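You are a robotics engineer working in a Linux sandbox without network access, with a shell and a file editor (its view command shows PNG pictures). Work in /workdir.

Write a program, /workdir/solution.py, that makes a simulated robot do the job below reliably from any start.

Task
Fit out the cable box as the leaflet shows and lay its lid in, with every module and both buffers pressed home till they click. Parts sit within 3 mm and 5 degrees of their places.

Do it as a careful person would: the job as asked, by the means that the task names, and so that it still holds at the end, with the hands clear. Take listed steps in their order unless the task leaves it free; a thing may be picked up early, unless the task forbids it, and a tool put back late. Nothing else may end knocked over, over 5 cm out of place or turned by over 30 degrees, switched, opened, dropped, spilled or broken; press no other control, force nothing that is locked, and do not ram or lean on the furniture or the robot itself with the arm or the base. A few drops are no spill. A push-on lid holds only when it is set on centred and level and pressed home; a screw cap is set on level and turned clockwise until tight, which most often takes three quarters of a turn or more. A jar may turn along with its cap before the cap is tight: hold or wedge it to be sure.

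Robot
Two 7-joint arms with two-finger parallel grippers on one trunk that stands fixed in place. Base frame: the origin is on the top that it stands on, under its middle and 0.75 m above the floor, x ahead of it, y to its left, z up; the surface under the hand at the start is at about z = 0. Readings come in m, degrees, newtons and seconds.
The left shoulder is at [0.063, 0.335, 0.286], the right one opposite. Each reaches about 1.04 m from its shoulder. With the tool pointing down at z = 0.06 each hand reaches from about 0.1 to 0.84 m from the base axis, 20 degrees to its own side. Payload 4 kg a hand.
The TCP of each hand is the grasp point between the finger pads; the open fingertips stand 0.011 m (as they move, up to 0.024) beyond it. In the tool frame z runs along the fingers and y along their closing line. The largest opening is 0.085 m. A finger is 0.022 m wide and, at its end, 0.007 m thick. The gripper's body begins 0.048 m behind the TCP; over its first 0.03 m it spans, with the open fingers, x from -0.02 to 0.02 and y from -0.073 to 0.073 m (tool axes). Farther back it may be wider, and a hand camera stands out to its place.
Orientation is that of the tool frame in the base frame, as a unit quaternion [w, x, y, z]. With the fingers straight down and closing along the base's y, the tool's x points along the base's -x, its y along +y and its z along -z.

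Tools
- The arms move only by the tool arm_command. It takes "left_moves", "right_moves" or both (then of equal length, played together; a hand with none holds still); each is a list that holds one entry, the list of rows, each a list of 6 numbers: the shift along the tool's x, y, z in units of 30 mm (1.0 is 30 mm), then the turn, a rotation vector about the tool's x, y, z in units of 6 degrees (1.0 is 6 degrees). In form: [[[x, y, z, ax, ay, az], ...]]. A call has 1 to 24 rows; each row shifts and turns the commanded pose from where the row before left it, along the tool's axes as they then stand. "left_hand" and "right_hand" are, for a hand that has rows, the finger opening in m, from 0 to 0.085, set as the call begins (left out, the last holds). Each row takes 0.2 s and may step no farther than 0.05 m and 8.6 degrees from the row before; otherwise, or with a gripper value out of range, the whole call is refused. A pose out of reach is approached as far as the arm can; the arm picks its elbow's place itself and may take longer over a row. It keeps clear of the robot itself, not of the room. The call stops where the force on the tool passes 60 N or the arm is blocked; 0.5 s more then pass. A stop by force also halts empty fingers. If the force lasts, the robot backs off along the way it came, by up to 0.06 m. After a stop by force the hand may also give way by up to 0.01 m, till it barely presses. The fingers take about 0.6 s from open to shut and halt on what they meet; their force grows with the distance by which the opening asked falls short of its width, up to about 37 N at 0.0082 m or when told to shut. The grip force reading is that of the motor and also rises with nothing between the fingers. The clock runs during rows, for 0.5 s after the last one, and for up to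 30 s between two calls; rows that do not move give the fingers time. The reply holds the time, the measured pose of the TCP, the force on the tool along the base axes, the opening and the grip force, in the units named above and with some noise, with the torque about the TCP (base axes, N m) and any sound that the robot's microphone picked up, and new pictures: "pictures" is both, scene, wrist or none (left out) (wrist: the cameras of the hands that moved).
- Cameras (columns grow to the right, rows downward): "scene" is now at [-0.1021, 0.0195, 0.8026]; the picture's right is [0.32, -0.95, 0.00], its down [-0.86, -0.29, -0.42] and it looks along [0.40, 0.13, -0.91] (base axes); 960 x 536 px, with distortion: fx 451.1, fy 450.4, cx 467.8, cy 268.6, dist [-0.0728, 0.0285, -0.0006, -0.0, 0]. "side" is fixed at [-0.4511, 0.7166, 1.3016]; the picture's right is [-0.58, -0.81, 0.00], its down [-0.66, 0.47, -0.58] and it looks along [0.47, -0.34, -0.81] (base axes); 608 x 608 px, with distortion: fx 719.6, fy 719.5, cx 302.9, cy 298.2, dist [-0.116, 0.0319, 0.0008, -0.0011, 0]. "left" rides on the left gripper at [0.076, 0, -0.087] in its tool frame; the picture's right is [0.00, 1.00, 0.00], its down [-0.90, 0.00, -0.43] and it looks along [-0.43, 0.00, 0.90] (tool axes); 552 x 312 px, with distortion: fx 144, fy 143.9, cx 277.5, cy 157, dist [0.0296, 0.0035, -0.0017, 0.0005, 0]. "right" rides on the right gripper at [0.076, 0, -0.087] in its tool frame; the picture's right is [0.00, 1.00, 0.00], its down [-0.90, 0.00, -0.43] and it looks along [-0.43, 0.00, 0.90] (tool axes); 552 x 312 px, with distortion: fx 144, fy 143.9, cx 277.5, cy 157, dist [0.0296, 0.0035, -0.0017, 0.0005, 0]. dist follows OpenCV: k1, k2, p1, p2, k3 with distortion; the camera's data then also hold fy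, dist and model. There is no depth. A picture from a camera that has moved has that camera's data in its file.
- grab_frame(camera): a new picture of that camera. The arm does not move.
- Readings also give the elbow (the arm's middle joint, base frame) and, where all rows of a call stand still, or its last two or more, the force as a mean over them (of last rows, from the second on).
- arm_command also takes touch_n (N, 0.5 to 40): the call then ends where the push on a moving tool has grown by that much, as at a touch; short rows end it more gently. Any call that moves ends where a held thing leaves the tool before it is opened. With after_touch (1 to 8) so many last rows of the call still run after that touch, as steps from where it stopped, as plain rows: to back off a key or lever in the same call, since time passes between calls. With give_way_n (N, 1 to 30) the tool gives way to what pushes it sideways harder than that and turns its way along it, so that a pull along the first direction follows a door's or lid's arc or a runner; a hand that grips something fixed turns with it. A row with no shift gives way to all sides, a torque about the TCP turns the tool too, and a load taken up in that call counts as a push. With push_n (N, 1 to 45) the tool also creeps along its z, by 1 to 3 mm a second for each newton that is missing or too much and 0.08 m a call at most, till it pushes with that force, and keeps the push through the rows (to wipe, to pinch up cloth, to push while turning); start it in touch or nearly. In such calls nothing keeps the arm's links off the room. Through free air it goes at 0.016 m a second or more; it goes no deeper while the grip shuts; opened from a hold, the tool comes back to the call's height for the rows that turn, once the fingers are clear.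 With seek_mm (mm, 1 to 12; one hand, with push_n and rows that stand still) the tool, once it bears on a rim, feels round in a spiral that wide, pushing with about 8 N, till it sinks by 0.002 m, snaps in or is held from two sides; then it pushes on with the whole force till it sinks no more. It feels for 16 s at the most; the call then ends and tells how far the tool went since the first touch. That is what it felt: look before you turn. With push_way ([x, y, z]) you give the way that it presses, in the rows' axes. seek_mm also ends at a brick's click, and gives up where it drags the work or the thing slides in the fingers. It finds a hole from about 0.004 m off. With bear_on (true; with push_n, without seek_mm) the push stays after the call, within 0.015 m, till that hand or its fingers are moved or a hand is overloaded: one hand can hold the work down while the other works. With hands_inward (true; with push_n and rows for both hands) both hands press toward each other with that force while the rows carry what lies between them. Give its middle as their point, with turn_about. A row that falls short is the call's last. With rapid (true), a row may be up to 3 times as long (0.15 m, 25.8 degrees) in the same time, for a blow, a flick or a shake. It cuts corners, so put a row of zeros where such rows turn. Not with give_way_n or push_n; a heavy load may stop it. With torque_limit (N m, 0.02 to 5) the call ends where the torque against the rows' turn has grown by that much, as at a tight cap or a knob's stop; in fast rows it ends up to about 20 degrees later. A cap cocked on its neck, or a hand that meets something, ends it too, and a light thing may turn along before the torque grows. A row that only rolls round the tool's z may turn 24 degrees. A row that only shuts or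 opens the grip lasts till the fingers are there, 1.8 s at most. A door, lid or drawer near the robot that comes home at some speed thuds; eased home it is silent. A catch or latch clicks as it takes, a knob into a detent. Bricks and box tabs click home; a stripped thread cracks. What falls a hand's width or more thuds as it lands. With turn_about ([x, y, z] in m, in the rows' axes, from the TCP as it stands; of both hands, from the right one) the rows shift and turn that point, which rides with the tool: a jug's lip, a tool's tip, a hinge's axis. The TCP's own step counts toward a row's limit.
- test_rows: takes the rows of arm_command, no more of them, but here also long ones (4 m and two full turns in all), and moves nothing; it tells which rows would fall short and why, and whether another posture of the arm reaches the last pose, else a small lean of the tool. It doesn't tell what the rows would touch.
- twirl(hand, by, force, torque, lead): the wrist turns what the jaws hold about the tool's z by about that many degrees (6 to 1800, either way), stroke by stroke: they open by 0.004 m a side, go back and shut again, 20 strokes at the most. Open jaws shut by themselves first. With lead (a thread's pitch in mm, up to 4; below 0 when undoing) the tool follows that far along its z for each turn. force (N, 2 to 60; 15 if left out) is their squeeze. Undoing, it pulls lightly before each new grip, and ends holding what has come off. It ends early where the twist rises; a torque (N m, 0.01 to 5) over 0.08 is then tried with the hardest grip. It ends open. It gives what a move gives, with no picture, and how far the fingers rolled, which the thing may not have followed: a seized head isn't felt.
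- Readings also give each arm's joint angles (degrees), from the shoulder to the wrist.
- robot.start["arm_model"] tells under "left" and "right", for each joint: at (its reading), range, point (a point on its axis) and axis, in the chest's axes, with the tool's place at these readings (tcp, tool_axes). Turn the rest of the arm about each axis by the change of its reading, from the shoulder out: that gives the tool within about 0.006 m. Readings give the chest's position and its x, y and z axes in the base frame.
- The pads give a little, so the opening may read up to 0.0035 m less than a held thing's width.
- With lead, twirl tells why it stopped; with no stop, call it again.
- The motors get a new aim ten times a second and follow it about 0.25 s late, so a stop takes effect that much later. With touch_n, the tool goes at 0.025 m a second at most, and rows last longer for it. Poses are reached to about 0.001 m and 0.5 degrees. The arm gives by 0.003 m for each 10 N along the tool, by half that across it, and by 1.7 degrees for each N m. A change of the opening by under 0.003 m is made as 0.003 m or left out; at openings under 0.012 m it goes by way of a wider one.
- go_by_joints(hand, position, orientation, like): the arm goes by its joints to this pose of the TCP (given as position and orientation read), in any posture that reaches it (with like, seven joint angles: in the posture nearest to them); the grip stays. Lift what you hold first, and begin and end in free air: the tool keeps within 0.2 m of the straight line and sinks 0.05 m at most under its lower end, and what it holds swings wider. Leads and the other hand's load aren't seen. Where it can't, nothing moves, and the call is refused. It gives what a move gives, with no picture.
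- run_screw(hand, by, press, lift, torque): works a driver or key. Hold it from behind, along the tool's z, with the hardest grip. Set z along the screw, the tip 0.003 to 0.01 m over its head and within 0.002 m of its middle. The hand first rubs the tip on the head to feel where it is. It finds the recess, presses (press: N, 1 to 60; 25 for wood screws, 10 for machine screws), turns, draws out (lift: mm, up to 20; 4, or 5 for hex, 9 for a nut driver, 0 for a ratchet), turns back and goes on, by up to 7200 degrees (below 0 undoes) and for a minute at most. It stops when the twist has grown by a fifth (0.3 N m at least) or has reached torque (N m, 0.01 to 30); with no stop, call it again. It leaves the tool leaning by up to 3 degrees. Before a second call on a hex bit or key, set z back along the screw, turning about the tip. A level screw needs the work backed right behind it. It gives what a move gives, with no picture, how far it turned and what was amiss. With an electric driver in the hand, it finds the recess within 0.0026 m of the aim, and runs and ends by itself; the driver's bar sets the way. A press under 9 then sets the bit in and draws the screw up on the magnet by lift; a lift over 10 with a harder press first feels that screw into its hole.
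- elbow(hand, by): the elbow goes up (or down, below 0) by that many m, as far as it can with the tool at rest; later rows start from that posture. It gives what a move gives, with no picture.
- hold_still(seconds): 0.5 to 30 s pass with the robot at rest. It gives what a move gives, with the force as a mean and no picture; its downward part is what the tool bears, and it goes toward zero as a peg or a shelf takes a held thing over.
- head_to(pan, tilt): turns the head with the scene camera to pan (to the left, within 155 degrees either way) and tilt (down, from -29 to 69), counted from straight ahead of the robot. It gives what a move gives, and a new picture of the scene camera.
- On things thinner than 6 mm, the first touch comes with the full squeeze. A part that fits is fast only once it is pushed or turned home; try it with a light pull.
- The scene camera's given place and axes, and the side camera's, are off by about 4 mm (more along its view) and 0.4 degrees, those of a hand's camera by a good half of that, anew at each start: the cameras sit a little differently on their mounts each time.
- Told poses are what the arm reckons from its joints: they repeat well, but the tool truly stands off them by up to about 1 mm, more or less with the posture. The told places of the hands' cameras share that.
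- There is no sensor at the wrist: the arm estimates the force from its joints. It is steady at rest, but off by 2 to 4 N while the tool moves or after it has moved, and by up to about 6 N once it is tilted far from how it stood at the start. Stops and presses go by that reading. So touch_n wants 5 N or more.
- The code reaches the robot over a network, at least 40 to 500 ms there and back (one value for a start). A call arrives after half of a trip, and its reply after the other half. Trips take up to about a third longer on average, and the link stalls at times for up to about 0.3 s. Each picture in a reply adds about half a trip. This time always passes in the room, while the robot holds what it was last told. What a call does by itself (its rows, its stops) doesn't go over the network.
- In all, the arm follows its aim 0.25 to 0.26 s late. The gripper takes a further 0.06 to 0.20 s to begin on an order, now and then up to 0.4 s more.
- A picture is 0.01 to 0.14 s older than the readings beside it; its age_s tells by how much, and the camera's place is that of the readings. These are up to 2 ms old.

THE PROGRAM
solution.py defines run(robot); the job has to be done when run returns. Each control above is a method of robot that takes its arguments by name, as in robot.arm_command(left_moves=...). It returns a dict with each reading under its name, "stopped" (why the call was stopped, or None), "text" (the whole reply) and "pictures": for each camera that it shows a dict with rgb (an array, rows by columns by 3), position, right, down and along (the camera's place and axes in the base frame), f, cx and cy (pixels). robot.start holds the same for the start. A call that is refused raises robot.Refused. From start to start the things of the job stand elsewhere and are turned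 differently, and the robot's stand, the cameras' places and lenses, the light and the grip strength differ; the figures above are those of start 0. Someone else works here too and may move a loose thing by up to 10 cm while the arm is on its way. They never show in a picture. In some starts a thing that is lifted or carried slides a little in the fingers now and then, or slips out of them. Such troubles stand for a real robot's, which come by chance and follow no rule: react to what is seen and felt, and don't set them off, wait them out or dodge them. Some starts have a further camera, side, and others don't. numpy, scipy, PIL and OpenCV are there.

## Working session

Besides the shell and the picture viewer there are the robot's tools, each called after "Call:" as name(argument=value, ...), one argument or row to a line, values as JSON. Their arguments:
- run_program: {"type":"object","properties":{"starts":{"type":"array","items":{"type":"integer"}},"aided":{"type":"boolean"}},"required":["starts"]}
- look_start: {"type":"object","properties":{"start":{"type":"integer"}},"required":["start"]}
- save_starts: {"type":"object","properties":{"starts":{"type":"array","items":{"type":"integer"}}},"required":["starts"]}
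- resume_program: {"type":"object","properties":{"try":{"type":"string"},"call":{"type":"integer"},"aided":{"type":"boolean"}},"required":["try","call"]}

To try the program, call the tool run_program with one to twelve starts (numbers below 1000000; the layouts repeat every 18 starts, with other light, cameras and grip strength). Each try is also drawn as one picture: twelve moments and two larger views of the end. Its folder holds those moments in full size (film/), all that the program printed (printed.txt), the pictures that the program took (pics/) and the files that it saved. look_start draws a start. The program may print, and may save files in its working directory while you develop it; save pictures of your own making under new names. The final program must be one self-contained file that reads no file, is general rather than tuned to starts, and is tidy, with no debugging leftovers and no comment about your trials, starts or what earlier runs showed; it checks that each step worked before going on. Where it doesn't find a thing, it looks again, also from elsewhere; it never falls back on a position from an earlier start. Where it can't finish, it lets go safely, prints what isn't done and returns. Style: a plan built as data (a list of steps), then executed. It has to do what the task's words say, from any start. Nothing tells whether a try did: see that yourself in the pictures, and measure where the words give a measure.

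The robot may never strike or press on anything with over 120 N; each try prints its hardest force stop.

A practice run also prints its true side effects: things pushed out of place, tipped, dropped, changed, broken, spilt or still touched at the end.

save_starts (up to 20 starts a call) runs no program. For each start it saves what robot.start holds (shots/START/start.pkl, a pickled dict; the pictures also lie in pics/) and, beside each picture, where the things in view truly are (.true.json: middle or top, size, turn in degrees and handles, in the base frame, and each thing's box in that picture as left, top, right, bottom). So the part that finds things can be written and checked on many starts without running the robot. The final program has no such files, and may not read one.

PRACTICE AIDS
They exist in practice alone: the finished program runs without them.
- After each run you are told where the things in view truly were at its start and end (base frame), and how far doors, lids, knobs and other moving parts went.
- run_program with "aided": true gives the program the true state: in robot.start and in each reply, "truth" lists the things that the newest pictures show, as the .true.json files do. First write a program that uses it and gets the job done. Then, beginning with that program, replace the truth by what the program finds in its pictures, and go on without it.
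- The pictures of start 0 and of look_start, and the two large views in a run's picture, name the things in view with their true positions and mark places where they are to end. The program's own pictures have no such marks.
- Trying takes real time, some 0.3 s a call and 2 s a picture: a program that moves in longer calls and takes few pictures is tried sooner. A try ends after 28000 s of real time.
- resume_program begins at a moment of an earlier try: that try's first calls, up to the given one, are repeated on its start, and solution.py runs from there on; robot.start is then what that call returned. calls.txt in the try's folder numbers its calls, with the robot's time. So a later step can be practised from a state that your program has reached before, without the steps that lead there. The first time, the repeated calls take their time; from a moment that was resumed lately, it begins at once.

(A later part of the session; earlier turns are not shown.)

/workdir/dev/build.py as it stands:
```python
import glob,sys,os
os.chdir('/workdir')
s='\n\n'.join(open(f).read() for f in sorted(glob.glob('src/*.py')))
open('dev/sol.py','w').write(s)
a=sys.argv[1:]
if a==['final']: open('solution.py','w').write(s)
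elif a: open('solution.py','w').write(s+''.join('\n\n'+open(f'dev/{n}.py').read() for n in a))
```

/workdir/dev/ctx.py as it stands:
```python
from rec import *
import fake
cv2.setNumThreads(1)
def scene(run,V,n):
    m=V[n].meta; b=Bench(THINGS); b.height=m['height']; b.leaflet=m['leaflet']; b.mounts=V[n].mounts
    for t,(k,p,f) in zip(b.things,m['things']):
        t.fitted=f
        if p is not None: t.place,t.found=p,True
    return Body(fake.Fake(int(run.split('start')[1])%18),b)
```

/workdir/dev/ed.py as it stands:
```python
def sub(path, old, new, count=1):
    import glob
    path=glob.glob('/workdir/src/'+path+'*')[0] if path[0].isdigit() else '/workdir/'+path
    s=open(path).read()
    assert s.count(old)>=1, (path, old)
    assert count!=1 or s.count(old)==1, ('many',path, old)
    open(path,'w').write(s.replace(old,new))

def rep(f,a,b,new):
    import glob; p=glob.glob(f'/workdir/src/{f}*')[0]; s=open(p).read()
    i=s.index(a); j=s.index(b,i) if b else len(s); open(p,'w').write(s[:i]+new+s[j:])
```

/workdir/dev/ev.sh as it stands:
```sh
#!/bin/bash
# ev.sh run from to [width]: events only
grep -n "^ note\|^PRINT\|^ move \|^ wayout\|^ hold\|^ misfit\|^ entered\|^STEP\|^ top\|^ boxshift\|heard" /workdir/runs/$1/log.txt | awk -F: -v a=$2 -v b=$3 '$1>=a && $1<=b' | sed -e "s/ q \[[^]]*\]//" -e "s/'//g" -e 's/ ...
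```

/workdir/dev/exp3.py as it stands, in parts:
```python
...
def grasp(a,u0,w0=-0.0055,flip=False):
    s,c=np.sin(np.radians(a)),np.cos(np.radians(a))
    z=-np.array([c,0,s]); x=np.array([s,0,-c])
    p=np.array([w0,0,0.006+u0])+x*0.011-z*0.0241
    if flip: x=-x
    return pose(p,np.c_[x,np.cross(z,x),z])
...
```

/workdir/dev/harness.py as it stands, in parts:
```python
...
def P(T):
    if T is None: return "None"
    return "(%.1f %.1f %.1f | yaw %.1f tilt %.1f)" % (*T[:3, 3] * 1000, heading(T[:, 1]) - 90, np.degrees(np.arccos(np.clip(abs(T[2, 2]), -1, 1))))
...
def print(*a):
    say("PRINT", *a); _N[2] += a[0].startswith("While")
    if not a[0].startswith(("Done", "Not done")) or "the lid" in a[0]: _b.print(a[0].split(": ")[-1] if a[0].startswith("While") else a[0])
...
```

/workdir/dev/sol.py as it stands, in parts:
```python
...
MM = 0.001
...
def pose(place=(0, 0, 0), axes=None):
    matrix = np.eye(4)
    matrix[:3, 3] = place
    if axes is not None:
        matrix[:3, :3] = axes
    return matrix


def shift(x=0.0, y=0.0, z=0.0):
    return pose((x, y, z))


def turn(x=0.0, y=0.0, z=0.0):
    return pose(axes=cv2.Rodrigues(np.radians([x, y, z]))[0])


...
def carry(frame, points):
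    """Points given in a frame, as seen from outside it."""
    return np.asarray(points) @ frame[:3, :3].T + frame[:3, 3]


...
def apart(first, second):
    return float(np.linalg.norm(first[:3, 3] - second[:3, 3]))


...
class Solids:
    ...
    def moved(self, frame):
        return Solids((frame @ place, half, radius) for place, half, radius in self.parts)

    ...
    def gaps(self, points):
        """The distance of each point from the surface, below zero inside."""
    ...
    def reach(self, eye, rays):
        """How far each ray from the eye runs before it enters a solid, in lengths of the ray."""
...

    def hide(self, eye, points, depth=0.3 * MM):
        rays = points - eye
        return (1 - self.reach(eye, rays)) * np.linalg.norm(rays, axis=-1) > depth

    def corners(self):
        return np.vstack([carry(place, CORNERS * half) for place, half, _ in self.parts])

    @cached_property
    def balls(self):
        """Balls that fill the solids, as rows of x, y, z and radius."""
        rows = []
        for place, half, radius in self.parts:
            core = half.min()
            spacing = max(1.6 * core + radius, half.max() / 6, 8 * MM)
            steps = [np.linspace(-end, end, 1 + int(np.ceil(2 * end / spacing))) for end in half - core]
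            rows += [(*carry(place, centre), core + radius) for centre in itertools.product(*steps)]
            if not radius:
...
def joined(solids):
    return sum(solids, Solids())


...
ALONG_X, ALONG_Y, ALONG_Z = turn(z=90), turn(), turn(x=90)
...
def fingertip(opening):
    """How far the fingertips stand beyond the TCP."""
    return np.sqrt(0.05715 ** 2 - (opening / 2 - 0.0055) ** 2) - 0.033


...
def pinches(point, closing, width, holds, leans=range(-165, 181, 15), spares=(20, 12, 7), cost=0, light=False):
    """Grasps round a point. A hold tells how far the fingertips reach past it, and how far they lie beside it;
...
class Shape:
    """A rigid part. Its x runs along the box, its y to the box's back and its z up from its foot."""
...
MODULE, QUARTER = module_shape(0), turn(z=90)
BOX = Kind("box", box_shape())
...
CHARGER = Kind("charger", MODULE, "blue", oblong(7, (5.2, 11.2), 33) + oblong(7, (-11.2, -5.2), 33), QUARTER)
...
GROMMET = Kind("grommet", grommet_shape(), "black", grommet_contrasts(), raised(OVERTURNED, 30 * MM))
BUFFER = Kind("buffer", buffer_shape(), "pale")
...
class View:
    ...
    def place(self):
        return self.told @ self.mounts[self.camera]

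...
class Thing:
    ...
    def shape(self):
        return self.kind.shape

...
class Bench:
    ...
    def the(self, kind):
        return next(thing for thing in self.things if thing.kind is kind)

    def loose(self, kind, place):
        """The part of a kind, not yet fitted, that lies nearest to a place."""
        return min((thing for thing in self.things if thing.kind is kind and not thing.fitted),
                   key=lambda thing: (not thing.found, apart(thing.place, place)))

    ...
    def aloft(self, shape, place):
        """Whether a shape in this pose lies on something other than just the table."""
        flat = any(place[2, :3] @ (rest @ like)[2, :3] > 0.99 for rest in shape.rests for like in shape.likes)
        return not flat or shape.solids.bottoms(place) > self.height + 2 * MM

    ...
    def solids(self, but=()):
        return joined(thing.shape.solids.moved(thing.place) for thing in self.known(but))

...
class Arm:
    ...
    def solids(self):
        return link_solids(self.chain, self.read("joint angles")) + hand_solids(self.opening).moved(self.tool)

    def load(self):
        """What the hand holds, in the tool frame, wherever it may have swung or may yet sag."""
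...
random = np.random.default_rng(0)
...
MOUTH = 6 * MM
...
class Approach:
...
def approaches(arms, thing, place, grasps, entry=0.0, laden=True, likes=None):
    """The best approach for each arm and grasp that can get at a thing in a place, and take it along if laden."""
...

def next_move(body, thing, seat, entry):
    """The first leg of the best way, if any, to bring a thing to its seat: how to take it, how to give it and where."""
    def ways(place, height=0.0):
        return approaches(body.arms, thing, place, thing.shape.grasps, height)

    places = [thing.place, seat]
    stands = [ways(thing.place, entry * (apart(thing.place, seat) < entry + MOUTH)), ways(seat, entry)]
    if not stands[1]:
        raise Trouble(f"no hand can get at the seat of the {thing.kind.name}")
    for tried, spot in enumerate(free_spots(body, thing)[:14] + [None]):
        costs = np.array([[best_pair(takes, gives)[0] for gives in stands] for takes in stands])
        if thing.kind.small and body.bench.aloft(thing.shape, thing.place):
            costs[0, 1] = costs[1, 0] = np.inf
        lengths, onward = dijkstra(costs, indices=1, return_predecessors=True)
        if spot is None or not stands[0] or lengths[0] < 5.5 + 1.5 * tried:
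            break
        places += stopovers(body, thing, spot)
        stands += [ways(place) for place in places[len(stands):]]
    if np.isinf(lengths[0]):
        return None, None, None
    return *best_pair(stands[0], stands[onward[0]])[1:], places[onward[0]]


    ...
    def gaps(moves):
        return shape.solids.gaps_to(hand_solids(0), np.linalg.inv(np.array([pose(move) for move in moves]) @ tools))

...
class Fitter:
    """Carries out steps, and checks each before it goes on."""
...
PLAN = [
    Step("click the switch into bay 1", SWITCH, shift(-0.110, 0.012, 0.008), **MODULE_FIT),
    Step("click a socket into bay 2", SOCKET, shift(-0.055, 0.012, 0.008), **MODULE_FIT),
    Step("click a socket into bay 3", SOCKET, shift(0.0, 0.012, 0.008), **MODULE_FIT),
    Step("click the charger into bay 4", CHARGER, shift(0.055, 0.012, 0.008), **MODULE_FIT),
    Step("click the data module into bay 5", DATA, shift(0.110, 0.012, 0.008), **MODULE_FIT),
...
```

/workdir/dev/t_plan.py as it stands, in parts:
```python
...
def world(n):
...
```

```bash
cd /workdir/dev && cat > mk_drops.py <<'EOF'
"""Drop parts into the box with a penalty simulation; saves poses (box frame) per step index."""
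from ctx import *
import pickle, time, sys
from scipy.ndimage import map_coordinates
def settle(shape, room, starts, rng, mu=.5):
    lo = np.array([-260, -170, -10]); ax = [np.arange(l, h, 1.) for l, h in zip(lo, (260, 170, 80))]
    G = np.stack([np.minimum(room.gaps(np.stack(np.meshgrid(ax[0], ax[1], [z], indexing='ij'), -1)[:, :, 0] * MM) / MM, z) for z in ax[2]], -1).astype(np.float32)
    D = np.gradient(G)
    e = shape.edges[:, 0]; pts = np.vstack([e[rng.permutation(len(e))[:130]], shape.corners[:16]]); pts = (pts - shape.middle) / MM
    I = (pts ** 2).sum(1).mean() * .35
    x = carry(starts, shape.middle) / MM if starts.ndim == 2 else np.array([carry(s, shape.middle) for s in starts]) / MM
    R = starts[:, :3, :3].copy(); n = len(x); v = rng.normal(0, 80, (n, 3)); w = rng.normal(0, 3, (n, 3)); dt = 1.5e-4; k = 8e5
    for it in range(6000):
        r = pts @ R.transpose(0, 2, 1); p = np.clip(r + x[:, None] - lo, 0, np.array(G.shape) - 1.001)
        q = np.rint(p).astype(int); i, j = np.nonzero(G[q[..., 0], q[..., 1], q[..., 2]] < .9)
        c = p[i, j].T; d = -map_coordinates(G, c, order=1); m = d > 0; i, j, d, c = i[m], j[m], d[m], c[:, m]
        F = np.zeros((n, 3)); T = np.zeros((n, 3))
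        if len(i):
            N = np.stack([map_coordinates(g, c, order=1) for g in D], -1); N /= np.linalg.norm(N, axis=1)[:, None] + 1e-6
            u = v[i] + np.cross(w[i], r[i, j]); un = (u * N).sum(1); ut = u - un[:, None] * N
            share = 1 / np.maximum(1, np.bincount(i, minlength=n)[i] / 2)
            fn = np.maximum(k * d - 700 * un, 0) * share
            f = fn[:, None] * N - ut * np.minimum(mu * fn / (np.linalg.norm(ut, axis=1) + 1e-6), 1200 * share)[:, None]
            np.add.at(F, i, f); np.add.at(T, i, np.cross(r[i, j], f))
        v += (F + (0, 0, -9810)) * dt; w += T / I * dt; w *= 1 - 3 * dt; x += v * dt; R = Rotation.from_rotvec(w * dt).as_matrix() @ R
    return np.array([pose(a * MM - b @ shape.middle, b) for a, b in zip(x, R)]), np.linalg.norm(v, axis=1)
out = {}
for k in (1, 3, 5, 8):
    t0 = time.time(); rng = np.random.default_rng(k); st = PLAN[k]
    room = BOX.shape.solids + joined(s.kind.shape.solids.moved(s.seat) for s in PLAN[:k])
    starts = np.array([pose((rng.uniform(-.16, .16), rng.uniform(-.065, .065), .085)) @ turn(z=rng.uniform(0, 360) if rng.random() < .6 else rng.normal(0, 10)) @ turn(x=rng.normal(0, 15)) @ turn(y=rng.normal(0, 15)) for _ in range(120)])
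    ends, speed = settle(st.kind.shape, room, starts, rng)
    mid = np.array([carry(e, st.kind.shape.middle) for e in ends])
    inside = (np.abs(mid[:, 0]) < .165) & (np.abs(mid[:, 1]) < .066) & (mid[:, 2] > .008) & (speed < 15)
    out[k] = ends[inside]; print(k, inside.sum(), (speed > 15).sum(), '%.0fs' % (time.time() - t0), flush=True)
pickle.dump(out, open('drops.pkl', 'wb'))
EOF
OMP_NUM_THREADS=1 python mk_drops.py
cat > t_mc3.py <<'EOF'
"""Parts dropped into the box (drops.pkl): how many have a grasp."""
from t_plan import *
DROPS=pickle.load(open('drops.pkl','rb'))
def cases(n,ks):
    b,body=world(n); box=b.the(BOX)
    for k,st in enumerate(PLAN):
        seat=box.place@st.seat; p=b.loose(st.kind,seat)
        if k in ks:
            for c,d in enumerate(DROPS[k]):
                p.place=box.place@d; p.found=True
                yield b,body,p,st,k,c,d
        p.place,p.found,p.fitted=seat,True,True
def desc(p,d): return '(%d %d %d up %s)'%(*(carry(d,p.shape.middle)/MM),','.join('%.1f'%u for u in d[2,:3]))
if __name__=='__main__':
  ks=eval(sys.argv[1])
  for n in map(int,sys.argv[2:]):
    o={k:[] for k in ks};t0=time.time()
    for b,body,p,st,k,c,d in cases(n,ks):
        if not approaches(body.arms,p,p.place,p.shape.grasps,st.entry*(apart(p.place,b.the(BOX).place@st.seat)<st.entry+MOUTH)): o[k].append('%d%s'%(c,desc(p,d)))
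    for k in ks: print(n,'k',k,'%.0fs'%(time.time()-t0),len(o[k]),'of',len(DROPS[k]),*o[k][:14],flush=True)
EOF
(OMP_NUM_THREADS=1 python t_mc3.py "(1,3,5,8)" 1 > o1.txt &); OMP_NUM_THREADS=1 python t_mc3.py "(1,3,5,8)" 2; sleep 15; cat o1.txt
```

```text
1 104 5 12s
3 111 2 13s
5 101 6 19s
8 107 5 19s
2 k 1 144s 17 of 104 2(-55 15 37 up 0.6,-0.6,0.6) 6(-12 -37 25 up -1.0,-0.0,0.1) 10(-160 27 31 up -0.3,0.4,0.8) 20(99 31 35 up -0.5,-0.2,0.9) 25(-13 40 45 up -0.9,0.2,0.3) 39(134 -28 39 up -0.8,0.5,0.2) 41(129 30 35 up -0.4,-0.4,0.8) 44(-118 -36 19 up -0.0,-0.0,1.0) 49(22 -39 25 up 1.0,-0.0,0.1) 50(122 -40 25 up 1.0,-0.0,0.1) 51(24 -35 25 up -0.0,1.0,0.1) 54(-18 -54 37 up -0.7,-0.6,-0.2) 57(129 -26 36 up -0.8,0.6,0.1) 65(107 17 38 up 0.5,-0.6,0.6)
2 k 3 144s 23 of 111 0(-132 -35 21 up 0.0,0.1,1.0) 7(114 -38 25 up 1.0,0.0,0.1) 11(-144 -25 41 up -0.0,0.3,1.0) 12(-110 -33 25 up -1.0,0.0,0.1) 16(118 -39 25 up 1.0,0.0,0.1) 19(-77 -34 25 up -1.0,-0.0,0.1) 23(-130 1 50 up 0.4,0.5,0.8) 25(53 -16 30 up -0.3,0.4,0.9) 28(60 9 37 up 0.4,0.4,0.8) 31(129 -30 39 up 0.9,0.4,0.1) 36(56 33 29 up 0.1,0.5,0.8) 49(114 -29 30 up 0.5,0.2,0.8) 50(-85 -37 25 up -1.0,0.0,0.1) 52(71 -35 25 up -1.0,0.0,0.1)
2 k 5 144s 55 of 101 0(113 53 21 up 0.0,1.0,-0.0) 1(13 -23 17 up 0.0,-0.0,-1.0) 3(17 -25 18 up -0.6,-0.0,-0.8) 6(-88 -40 22 up -0.5,0.9,-0.0) 7(-21 48 21 up 0.0,1.0,-0.0) 9(32 -34 18 up 0.6,0.0,0.8) 12(10 46 18 up -0.0,0.0,1.0) 14(96 -39 22 up 0.4,-0.9,-0.0) 15(-69 -39 18 up -0.5,0.0,-0.9) 16(135 -36 8 up -1.0,-0.0,-0.0) 17(106 -36 17 up 0.7,0.0,0.7) 19(-101 -23 17 up 0.0,0.0,1.0) 20(-46 -31 21 up -0.7,-0.8,-0.0) 21(3 50 21 up -0.0,-1.0,-0.0)
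2 k 8 144s 78 of 107 0(-10 -50 9 up -0.5,-0.7,0.4) 2(29 -27 9 up -0.8,-0.6,0.0) 4(-7 -29 11 up -0.0,0.0,1.0) 5(-83 18 42 up 0.2,-0.1,1.0) 6(-61 -20 9 up 1.0,0.1,0.1) 7(58 -27 9 up -0.0,0.9,0.4) 8(67 -23 9 up -0.5,-0.7,0.4) 9(-6 50 9 up -1.0,0.1,0.0) 10(150 -5 9 up 1.0,0.2,0.2) 11(81 -29 9 up 0.0,1.0,0.0) 12(-23 -46 9 up 1.0,0.2,0.2) 13(149 -24 9 up 0.1,-1.0,0.0) 14(12 -52 9 up 1.0,0.2,0.2) 15(90 51 9 up -0.0,0.9,0.4)
1 k 1 147s 21 of 104 2(-55 15 37 up 0.6,-0.6,0.6) 6(-12 -37 25 up -1.0,-0.0,0.1) 10(-160 27 31 up -0.3,0.4,0.8) 12(116 13 39 up 0.5,0.6,0.6) 18(129 15 34 up -0.2,-0.3,0.9) 20(99 31 35 up -0.5,-0.2,0.9) 25(-13 40 45 up -0.9,0.2,0.3) 39(134 -28 39 up -0.8,0.5,0.2) 41(129 30 35 up -0.4,-0.4,0.8) 44(-118 -36 19 up -0.0,-0.0,1.0) 45(91 -21 30 up -0.0,0.8,-0.6) 49(22 -39 25 up 1.0,-0.0,0.1) 50(122 -40 25 up 1.0,-0.0,0.1) 51(24 -35 25 up -0.0,1.0,0.1)
1 k 3 147s 24 of 111 0(-132 -35 21 up 0.0,0.1,1.0) 7(114 -38 25 up 1.0,0.0,0.1) 11(-144 -25 41 up -0.0,0.3,1.0) 12(-110 -33 25 up -1.0,0.0,0.1) 16(118 -39 25 up 1.0,0.0,0.1) 19(-77 -34 25 up -1.0,-0.0,0.1) 23(-130 1 50 up 0.4,0.5,0.8) 25(53 -16 30 up -0.3,0.4,0.9) 28(60 9 37 up 0.4,0.4,0.8) 31(129 -30 39 up 0.9,0.4,0.1) 34(118 -28 40 up -0.7,-0.1,0.7) 36(56 33 29 up 0.1,0.5,0.8) 38(131 -49 35 up 1.0,-0.0,-0.1) 49(114 -29 30 up 0.5,0.2,0.8)
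1 k 5 147s 57 of 101 0(113 53 21 up 0.0,1.0,-0.0) 1(13 -23 17 up 0.0,-0.0,-1.0) 3(17 -25 18 up -0.6,-0.0,-0.8) 6(-88 -40 22 up -0.5,0.9,-0.0) 7(-21 48 21 up 0.0,1.0,-0.0) 9(32 -34 18 up 0.6,0.0,0.8) 12(10 46 18 up -0.0,0.0,1.0) 14(96 -39 22 up 0.4,-0.9,-0.0) 15(-69 -39 18 up -0.5,0.0,-0.9) 16(135 -36 8 up -1.0,-0.0,-0.0) 17(106 -36 17 up 0.7,0.0,0.7) 19(-101 -23 17 up 0.0,0.0,1.0) 20(-46 -31 21 up -0.7,-0.8,-0.0) 21(3 50 21 up -0.0,-1.0,-0.0)
1 k 8 147s 78 of 107 0(-10 -50 9 up -0.5,-0.7,0.4) 2(29 -27 9 up -0.8,-0.6,0.0) 4(-7 -29 11 up -0.0,0.0,1.0) 5(-83 18 42 up 0.2,-0.1,1.0) 6(-61 -20 9 up 1.0,0.1,0.1) 7(58 -27 9 up -0.0,0.9,0.4) 8(67 -23 9 up -0.5,-0.7,0.4) 9(-6 50 9 up -1.0,0.1,0.0) 10(150 -5 9 up 1.0,0.2,0.2) 11(81 -29 9 up 0.0,1.0,0.0) 12(-23 -46 9 up 1.0,0.2,0.2) 13(149 -24 9 up 0.1,-1.0,0.0) 14(12 -52 9 up 1.0,0.2,0.2) 15(90 51 9 up -0.0,0.9,0.4)
```

```bash
cd /workdir/dev && cat > t_land.py <<'EOF'
import glob,re,numpy as np
tot=0
for path in sorted(glob.glob('/workdir/runs/0*/log.txt')):
    run=path.split('/')[-2]
    if int(run[:3]) not in (22,24,25,29,34,37,40,44,49,51,56,61): continue
    tot+=1; box=None; want=None; o=[]
    for line in open(path):
        m=re.match(r' note (\w+)(?: module)? \((\S+) (\S+) (\S+) \| yaw (\S+) tilt (\S+)\).* ok',line)
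        if m:
            v=list(map(float,m.groups()[1:]))
            if m.group(1)=='box' or (m.group(1)=='frame' and v[2]>25): box=v
            if want and m.group(1)==want and box:
                a=np.radians(box[3]); d=np.array(v[:2])-box[:2]; x,y=d[0]*np.cos(a)+d[1]*np.sin(a),-d[0]*np.sin(a)+d[1]*np.cos(a)
                o.append(want[:3]+('[IN %d %d]'%(x,y) if abs(x)<175 and abs(y)<70 else '')); want=None
        m=re.search(r'the (\w+)(?: module)? slipped out',line)
        if m: want=m.group(1)
    if want: o.append(want[:3]+'?')
    if o: print(run[:3]+'_'+run[9:],*o,end=' | ')
print(tot)
EOF
python t_land.py
```

```text
022_26 cha gro fra lid | 022_28 swi cha buf buf | 024_53 soc[IN 29 22] | 025_58 gro gro gro gro? | 029_58 gro | 034_73 soc gro gro fra | 034_77 gro | 034_78 dat gro | 037_94 gro? | 037_95 soc gro gro gro fra[IN 0 0] buf? | 040_102 soc | 040_103 lid lid | 040_114 swi | 040_115 buf buf | 044_116 swi cha[IN 85 7] gro[IN -137 -32] gro | 044_121 soc dat gro gro | 044_126 gro fra[IN 0 0] fra[IN 0 0] | 044_131 swi gro | 044_133 buf | 044_145 soc gro | 049_124 lid | 049_137 soc soc soc | 049_138 lid | 051_156 cha buf buf | 056_168 swi buf | 056_170 buf | 061_176 gro | 061_177 cha | 061_179 buf | 061_181 cha[IN 47 -54] | 104
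```

```bash
cd /workdir/dev && cat > t_mc4.py <<'EOF'
from t_mc3 import *
def bite(shape,g):
    pad=np.array([(x*MM,0,fingertip(g.width)-z*MM) for x in np.arange(-10,11,2) for z in np.arange(1,37,2)])
    ins=lambda y:shape.solids.gaps(carry(g.tool,pad+(0,y,0)))<0
    h=g.width/2
    return 0 if (ins(h+1.5*MM)|ins(-h-1.5*MM)).any() else 4*(ins(h-1.5*MM)&ins(-h+1.5*MM)).sum()
def fam(shape,name,pt,cl,w,pasts,bes,least,**kw):
    return {(name,p,b):[g for s in {b,-b} for g in pinches(pt,cl,w,[(p,s)],**kw) if bite(shape,g)>=least] for p in pasts for b in bes}
G=GROMMET.shape
FAM={'mod':{**fam(MODULE,'Y',(0,0,25),ALONG_Y,45,(0,-7,-14),(0,7),60),**fam(MODULE,'X',(0,0,25),ALONG_X,45,(0,-7,-14),(0,7),60),
            **fam(MODULE,'Z',(0,0,16.5),ALONG_Z,33,(-8,-14),(0,10),60)},
     'gro':{**fam(G,'X',(0,0,15),ALONG_X,12,(0,-5,-10,-14),(0,8),60),**fam(G,'Y',(0,0,15),ALONG_Y,38,(0,-5,-9),(0,5),40,spares=(9,)),**fam(G,'Z',(0,0,15),ALONG_Z,29.7,(0,-5,-11),(0,5,10),40,spares=(9,))}}
if __name__=='__main__':
  ks=eval(sys.argv[1]); res={}
  for n in map(int,sys.argv[2:]):
    for b,body,p,st,k,c,d in cases(n,ks):
        e=st.entry*(apart(p.place,b.the(BOX).place@st.seat)<st.entry+MOUTH)
        if approaches(body.arms,p,p.place,p.shape.grasps,e): continue
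        F=FAM['gro' if k==5 else 'mod']; name={g:key for key,gs in F.items() for g in gs}
        res[n,k,c,desc(p,d)]={name[g] for a,g in approaches(body.arms,p,p.place,list(name),e)}
  left={k:v for k,v in res.items() if v}; print(len(res),'without;',len(left),'mendable; not:',*[k[3] for k,v in res.items() if not v][:30])
  while left:
    best=max({f for v in left.values() for f in v},key=lambda f:(sum(f in v for v in left.values()),f[1],-f[2]))
    n=len(left); left={k:v for k,v in left.items() if best not in v}; print(best,n-len(left),end='; ')
  print()
EOF
(OMP_NUM_THREADS=1 python t_mc4.py "(1,3)" 1 > o1.txt 2>&1 &); OMP_NUM_THREADS=1 python t_mc4.py "(5,)" 1; sleep 25; cat o1.txt
```

```text
57 without; 19 mendable; not: (113 53 21 up 0.0,1.0,-0.0) (-21 48 21 up 0.0,1.0,-0.0) (32 -34 18 up 0.6,0.0,0.8) (10 46 18 up -0.0,0.0,1.0) (-69 -39 18 up -0.5,0.0,-0.9) (135 -36 8 up -1.0,-0.0,-0.0) (106 -36 17 up 0.7,0.0,0.7) (-46 -31 21 up -0.7,-0.8,-0.0) (3 50 21 up -0.0,-1.0,-0.0) (-137 -26 17 up 0.0,0.0,1.0) (113 -44 8 up 1.0,-0.0,-0.0) (-148 -1 43 up 0.8,-0.4,0.5) (-135 -37 8 up 1.0,-0.0,-0.0) (-25 48 21 up -0.0,-1.0,-0.0) (13 -3 42 up -0.8,-0.3,-0.5) (71 -36 18 up 0.8,-0.6,0.0) (-123 -39 8 up -1.0,-0.0,-0.0) (44 32 39 up 0.7,0.5,0.6) (14 -35 18 up -0.8,0.6,0.0) (128 -36 18 up 0.5,0.0,0.9) (109 52 17 up 0.0,0.0,1.0) (43 -28 25 up 0.5,-0.5,-0.7) (-147 0 17 up 0.0,0.0,1.0) (70 48 17 up 0.0,0.0,1.0) (-18 44 17 up 0.0,0.0,1.0) (-88 48 17 up 0.0,0.0,1.0) (119 -38 8 up 1.0,-0.0,-0.0) (25 49 21 up -0.0,-1.0,-0.0) (-27 -30 20 up -0.9,-0.3,-0.4) (-148 1 21 up 0.0,1.0,-0.0)
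('Y', 0, 5) 9; ('X', -14, 0) 4; ('Z', -5, 10) 3; ('Y', 0, 0) 1; ('Y', -5, 0) 1; ('Z', -5, 5) 1; 
45 without; 35 mendable; not: (99 31 35 up -0.5,-0.2,0.9) (129 30 35 up -0.4,-0.4,0.8) (-118 -36 19 up -0.0,-0.0,1.0) (122 -40 25 up 1.0,-0.0,0.1) (-132 -35 21 up 0.0,0.1,1.0) (118 -39 25 up 1.0,0.0,0.1) (129 -30 39 up 0.9,0.4,0.1) (56 33 29 up 0.1,0.5,0.8) (114 -29 30 up 0.5,0.2,0.8) (-127 -35 24 up 0.0,-1.0,0.2)
('Y', -7, 7) 21; ('X', -7, 7) 8; ('Z', -14, 10) 3; ('Y', -14, 0) 2; ('Y', 0, 7) 1; 
```

```bash
cd /workdir/dev && python - <<'EOF'
from ed import sub, rep
sub('25','''    @cached_property
    def sketch(self):''','''    def bearing(self, grasp):
        """By what share of their faces the pads bear on the part in a grasp."""
        pad = np.mgrid[-10:11:2, 0:1, -36:0:2].reshape(3, -1).T * MM + (0, 0, fingertip(grasp.width))
        sides = np.outer([1, -1], (0, 1, 0))[:, None]
        under, over = (self.solids.gaps(carry(grasp.tool, pad + sides * (grasp.width / 2 + depth))) < 0
                       for depth in (-1.5 * MM, 1.5 * MM))
        return 0 if over.any() else under.all(0).mean()

    @cached_property
    def makeshifts(self):
        """Grasps for a part of which little more than a corner is within reach."""
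        grasps = [replace(grasp, tool=grasp.tool @ shift(aside * MM, 0, -back * MM)) for grasp in self.grasps
                  for back in (4, 12, 20) for aside in (-7, 0, 7)]
        return [replace(grasp, cost=grasp.cost + 4 + 0.4 / share) for grasp in grasps
                if (share := self.bearing(grasp)) > 0.07]

    @cached_property
    def sketch(self):''')
rep('70','def next_move(body, thing, seat, entry):','''    if not stands[1]:''','''def next_move(body, thing, seat, entry):
    """The first leg of the best way, if any, to bring a thing to its seat: how to take it, how to give it and where.
    A small part that lies on or in something is first laid on the table, if need be with a makeshift grasp."""
    def ways(place, height=0.0):
        return approaches(body.arms, thing, place, grasps, height)

    grasps, places = thing.shape.grasps, [thing.place, seat]
    stranded = thing.kind.small and body.bench.aloft(thing.shape, thing.place)
    depth = entry * (apart(thing.place, seat) < entry + MOUTH)
    stands = [ways(thing.place, depth), ways(seat, entry)]
    if stranded and not stands[0]:
        stands[0] = approaches(body.arms, thing, thing.place, thing.shape.makeshifts, depth)
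        grasps = grasps + [grasp for _, grasp in stands[0]]
''')
sub('70','''        if thing.kind.small and body.bench.aloft(thing.shape, thing.place):
''','''        if stranded:
''')
EOF
cd /workdir && awk 'length>120' src/*.py; python dev/build.py && cd dev && cat > t_mc5.py <<'EOF'
from t_mc3 import *
ks=eval(sys.argv[1])
for sh in (MODULE,GROMMET.shape,BUFFER.shape):
    t0=time.time(); print(len(sh.grasps),len(sh.makeshifts),sum(g.light for g in sh.makeshifts),'%.1fs'%(time.time()-t0))
for n in map(int,sys.argv[2:]):
    o={k:[] for k in ks};t0=time.time()
    for b,body,p,st,k,c,d in cases(n,ks):
        e=st.entry*(apart(p.place,b.the(BOX).place@st.seat)<st.entry+MOUTH)
        if c>60 or approaches(body.arms,p,p.place,p.shape.grasps,e): continue
        w=approaches(body.arms,p,p.place,p.shape.makeshifts,e)
        if w: w=min(w.values(),key=lambda w:w.cost)
        o[k].append('w%.0f:%.0f%%'%(w.grasp.width*1e3,100*p.shape.bearing(w.grasp)) if w else '-')
    for k in ks: print(n,'k',k,'%.0fs'%(time.time()-t0),len(o[k]),o[k].count('-'),*o[k],flush=True)
EOF
(OMP_NUM_THREADS=1 timeout 500 python t_mc5.py "(1,3)" 1 > o1.txt 2>&1 &); OMP_NUM_THREADS=1 timeout 500 python t_mc5.py "(5,)" 1; cat o1.txt
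```

```text
248 1176 0 0.3s
342 1180 468 0.4s
171 0 0 0.5s
1 k 5 27s 33 23 w30:12% w38:11% w38:9% - - w12:11% - w12:21% - - - w38:14% - - w12:9% w38:9% - - - w12:23% - - w12:33% - - - - - - - - - -
```

```bash
cd /workdir/dev && sleep 20; cat o1.txt; cat > t_181.py <<'EOF'
from t_mc3 import *
for b,body,p,st,k,c,d in cases(1,(3,)):
    if c not in (7,12,19,23,25): continue
    t0=time.time(); seat=b.the(BOX).place@st.seat; s=desc(p,d)
    for _ in range(4):
        take,give,place=next_move(body,p,seat,st.entry)
        if not take: s+=' NONE'; break
        s+=' %s w%.0f %.1f@%.0f/%.1f@%.0f ->%s'%(take.arm.name,take.grasp.width*1e3,take.cost,tilt(take),give.cost,tilt(give),'SEAT' if place is seat else P(place)); p.place=place
        if place is seat: break
    print(c,'%.0fs'%(time.time()-t0),s,flush=True)
EOF
OMP_NUM_THREADS=1 timeout 500 python t_181.py
```

```text
248 1176 0 0.3s
342 1180 468 0.4s
171 0 0 0.4s
1 k 1 41s 16 5 w45:15% w45:42% w45:12% w45:22% w45:19% - w45:16% - - - w45:31% w45:42% - w45:22% w45:17% w45:22%
1 k 3 41s 17 6 - w45:22% w45:22% w45:28% - w45:28% w45:36% w45:18% w45:12% - w45:42% - - - w45:42% w45:42% w45:14%
7 48s (114 -38 25 up 1.0,0.0,0.1) left w45 4.3@22/3.2@15 ->(538.7 200.5 18.7 | yaw -135.0 tilt 90.0) right w45 2.6@60/1.9@30 ->SEAT
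12 53s (-110 -33 25 up -1.0,0.0,0.1) left w45 3.2@7/2.8@0 ->(595.8 84.6 18.7 | yaw -180.0 tilt 90.0) left w45 2.7@60/1.7@30 ->SEAT
19 48s (-77 -34 25 up -1.0,-0.0,0.1) left w45 3.6@6/2.6@0 ->(595.8 84.6 18.7 | yaw -180.0 tilt 90.0) left w45 2.7@60/1.7@30 ->SEAT
23 7s (-130 1 50 up 0.4,0.5,0.8) left w45 3.6@30/3.2@30 ->(430.4 236.3 -3.6 | yaw 0.0 tilt 0.0) left w45 0.2@0/0.3@0 ->SEAT
25 6s (53 -16 30 up -0.3,0.4,0.9) left w45 4.3@24/3.4@15 ->(430.4 236.3 -3.6 | yaw 0.0 tilt 0.0) left w45 0.2@0/0.3@0 ->SEAT
```

```bash
cd /workdir
cat > dev/x_lost.py <<'EOF'
_prep = Fitter.prepare
def _lost(self):
    _prep(self); t = self.bench.the(CHARGER); t.found = False; t.place = pose((0.213, -0.267, 0.08), t.place[:3, :3])
Fitter.prepare = _lost
del PLAN[1:]
EOF
echo "061_start181 3" > dev/resume.txt; python dev/build.py harness resume x_lost; dev/ev.sh 061_start171 1 1500 150 | grep -v "note box" | head -70
```

```text
60: note frame (439.8 269.7 -9.5 -86.9 0.0) sup 0.83 n1891 score 0.55 ok
62: note lid (446.9 -102.1 -8.7 -250.2 0.0) sup 0.82 n720 score 0.58 ok
64: note switch (324.6 -339.2 -8.7 -221.4 0.0) sup 0.94 n127 score 0.72 ok
65: note charger (142.9 -243.6 -8.7 -117.6 0.0) sup 0.93 n179 score 0.71 ok
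66: note buffer holder (252.3 364.6 -8.7 -57.7 0.0) sup 0.91 n201 score 0.73 ok
67: note socket (478.8 -328.2 -8.7 -108.0 0.0) sup 0.83 n126 score 0.55 ok
68: note socket (223.9 -198.3 -8.7 -176.7 0.0) sup 0.93 n154 score 0.62 ok
69: note grommet (129.6 447.5 -8.7 -9.4 0.0) sup 0.89 n65 score 0.61 ok
70: note grommet (-5.6 97.1 -8.7 -252.3 0.0) sup 0.90 n55 score 0.58 ok
71: note data module (287.8 -101.2 -8.7 -214.3 0.0) sup 0.90 n121 score 0.66 ok
88: note buffer (172.9 312.7 -1.0 -164.4 90.0) sup 0.77 n0 score 0.94 ok
96: note buffer (283.7 375.2 10.6 -59.3 0.0) sup 0.58 n0 score 0.75 ok
97: boxshift (155.3 40.4 -7.4 -262.9 0.0) 60.7s
122:STEP click the switch into bay 1 call 73
129: note switch (324.2 -338.9 -7.4 -221.6 0.0) sup 0.87 n189 score 0.68 ok
130: move switch right SEAT take 0.4 (327.1 -341.4 33.7 -221.6 15.0) op65 give 0.8 (157.2 -66.3 41.7 -82.7 15.0) op57 0.4s
136: note switch (324.1 -338.5 -7.4 -221.5 0.0) sup 0.95 n78 ok
148: note switch (157.7 -70.8 83.0 -262.7 0.2) sup 0.87 n83 ok
149: hold [-0.6  0.1 -0.1] [ 0.   0.1 -0. ]
154: note switch (157.5 -71.3 22.4 -262.6 0.5) sup 0.92 n83 ok
155: hold [-0.6  0.4 -0.2] [ 0.   0.1 -0.1]
170: entered False [-0.1  0.3 27.8]
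173: note switch (157.3 -71.4 28.3 -262.7 0.3) sup 0.89 n83 ok
174: hold [-0.7 -0.  -0.2] [-0.   0.  -0.1]
179: note switch (158.6 -69.8 22.8 -263.2 0.4) sup 0.91 n83 ok
180: hold [-0.7  0.2 -0.2] [-0.   0.  -0.1]
196: entered False [-0.3 -0.2 28.1]
199: note switch (158.3 -71.5 28.4 -262.7 0.5) sup 0.88 n83 ok
200: hold [-0.7  0.4 -0.2] [-0.   0.  -0.1]
205: note switch (157.4 -64.1 22.7 -263.2 0.5) sup 0.94 n83 ok
206: hold [-0.4  0.3 -0.1] [ 0.   0.  -0.1]
220: entered False [ 5.9  1.1 28.5]
223: note switch (156.6 -66.1 28.9 -262.9 0.3) sup 0.92 n83 ok
224: hold [-0.7  0.2 -0.2] [-0.   0.  -0.1]
229: note switch (161.9 -77.3 21.9 -262.4 0.3) sup 0.89 n83 ok
230: hold [-0.4  0.1 -0.1] [-0.   0.1 -0.1]
244: entered False [-6.9  0.5 28.3]
246:PRINT  the switch does not go in.
261: note switch (284.8 124.2 -7.4 44.4 0.0) sup 0.90 n148 score 0.74 ok
262: move switch left SEAT take 0.5 (284.8 124.2 34.2 -135.6 0.0) op65 give 0.3 (160.4 -72.1 42.2 -262.4 0.0) op57 0.5s
271: note switch (284.9 124.3 -7.4 44.4 0.0) sup 0.96 n57 ok
283: note switch (159.6 -71.5 82.2 -261.9 0.2) sup 0.79 n78 ok
284: hold [0.1 0.8 0.1] [ 0.  -0.  -0.2]
289: note switch (162.9 -71.1 23.0 -262.0 0.2) sup 0.80 n78 ok
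290: hold [0.3 0.6 0.1] [ 0.  -0.  -0.2]
306: entered False [ 0.1 -0.3 27.8]
309: note switch (163.2 -72.6 28.2 -261.7 0.5) sup 0.82 n78 ok
310: hold [0.2 0.7 0.1] [ 0.  -0.  -0.2]
315: note switch (163.1 -72.9 23.0 -261.7 0.3) sup 0.84 n78 ok
316: hold [0.3 0.3 0.1] [ 0.  -0.  -0.2]
329: entered False [-0.1 -0.2 28.5]
332: note switch (163.6 -73.3 28.4 -262.0 0.1) sup 0.86 n78 ok
333: hold [0.2 0.2 0.1] [ 0.  -0.  -0.1]
338: note switch (162.5 -66.5 22.6 -262.0 0.4) sup 0.84 n78 ok
339: hold [0.2 0.5 0.1] [ 0.  -0.  -0.1]
352: entered False [ 6.3  0.1 28.3]
355: note switch (162.3 -67.5 28.6 -261.7 0.2) sup 0.85 n78 ok
356: hold [0.3 0.5 0.1] [ 0.  -0.  -0.2]
361: note switch (164.5 -79.9 22.6 -261.6 0.4) sup 0.85 n78 ok
362: hold [0.2 0.4 0.1] [ 0.  -0.  -0.2]
373: entered True [-12.4  -0.1  -0.3]
377: misfit switch aside 12.4 high -0.3 askew 0.5
389: note switch (165.5 -86.1 0.6 -261.6 0.0) sup 0.96 n138 score 0.79 ok
390: misfit switch aside 12.7 high 0.0 askew 0.1
391: move switch left via (283.7 143.6 -7.4 -225.0 0.0) take 0.3 (165.5 -86.1 42.2 -261.6 0.0) op57 give 0.4 (283.7 143.6 34.2 -225.0 0.0) op65 1.4s
398: note switch (165.3 -86.1 0.6 -261.6 0.0) sup 0.82 n52 ok
420: note switch (283.4 143.5 -7.4 -225.4 0.0) sup 0.94 n210 score 0.72 ok
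421: move switch left SEAT take 0.4 (283.4 143.5 34.2 -225.4 0.0) op65 give 0.3 (163.7 -73.5 42.2 -261.6 0.0) op57 0.4s
427: note switch (283.5 143.7 -7.4 -225.3 0.0) sup 0.93 n56 ok
439: note switch (163.2 -74.0 81.9 -81.3 0.0) sup 0.78 n77 ok
```

Call:
resume_program(
  try="061_start181",
  call=220,
)

```text
start 181: the program ran to its end; ended at 860 s after 118 calls; force stops 0; side effects: none; picture: runs/062_start181/film.png
truly, at the start (base frame, m): 
truly, at the end (base frame, m): cable box middle [0.23, -0.221, 0.025], turned -95.0 degrees; cord grommet middle [0.104, 0.175, 0.011], turned -72.0 degrees; cord grommet middle [0.195, 0.012, 0.011], turned 9.0 degrees; flap frame middle [0.398, -0.036, 0.007], turned -95.0 degrees; flap lid middle [0.351, -0.457, 0.005], turned -96.0 degrees; switch module middle [0.251, -0.112, 0.021], turned 85.0 degrees; socket module middle [0.246, -0.167, 0.021], turned -95.0 degrees; socket module middle [0.242, -0.222, 0.021], turned 85.0 degrees; charger module middle [0.237, -0.277, 0.021], turned -95.0 degrees; data module middle [0.071, -0.693, 0.013], turned -152.0 degrees; lid buffer middle [0.262, 0.127, 0.003], turned 140.0 degrees; lid buffer middle [0.223, 0.17, 0.003], turned -131.0 degrees
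```

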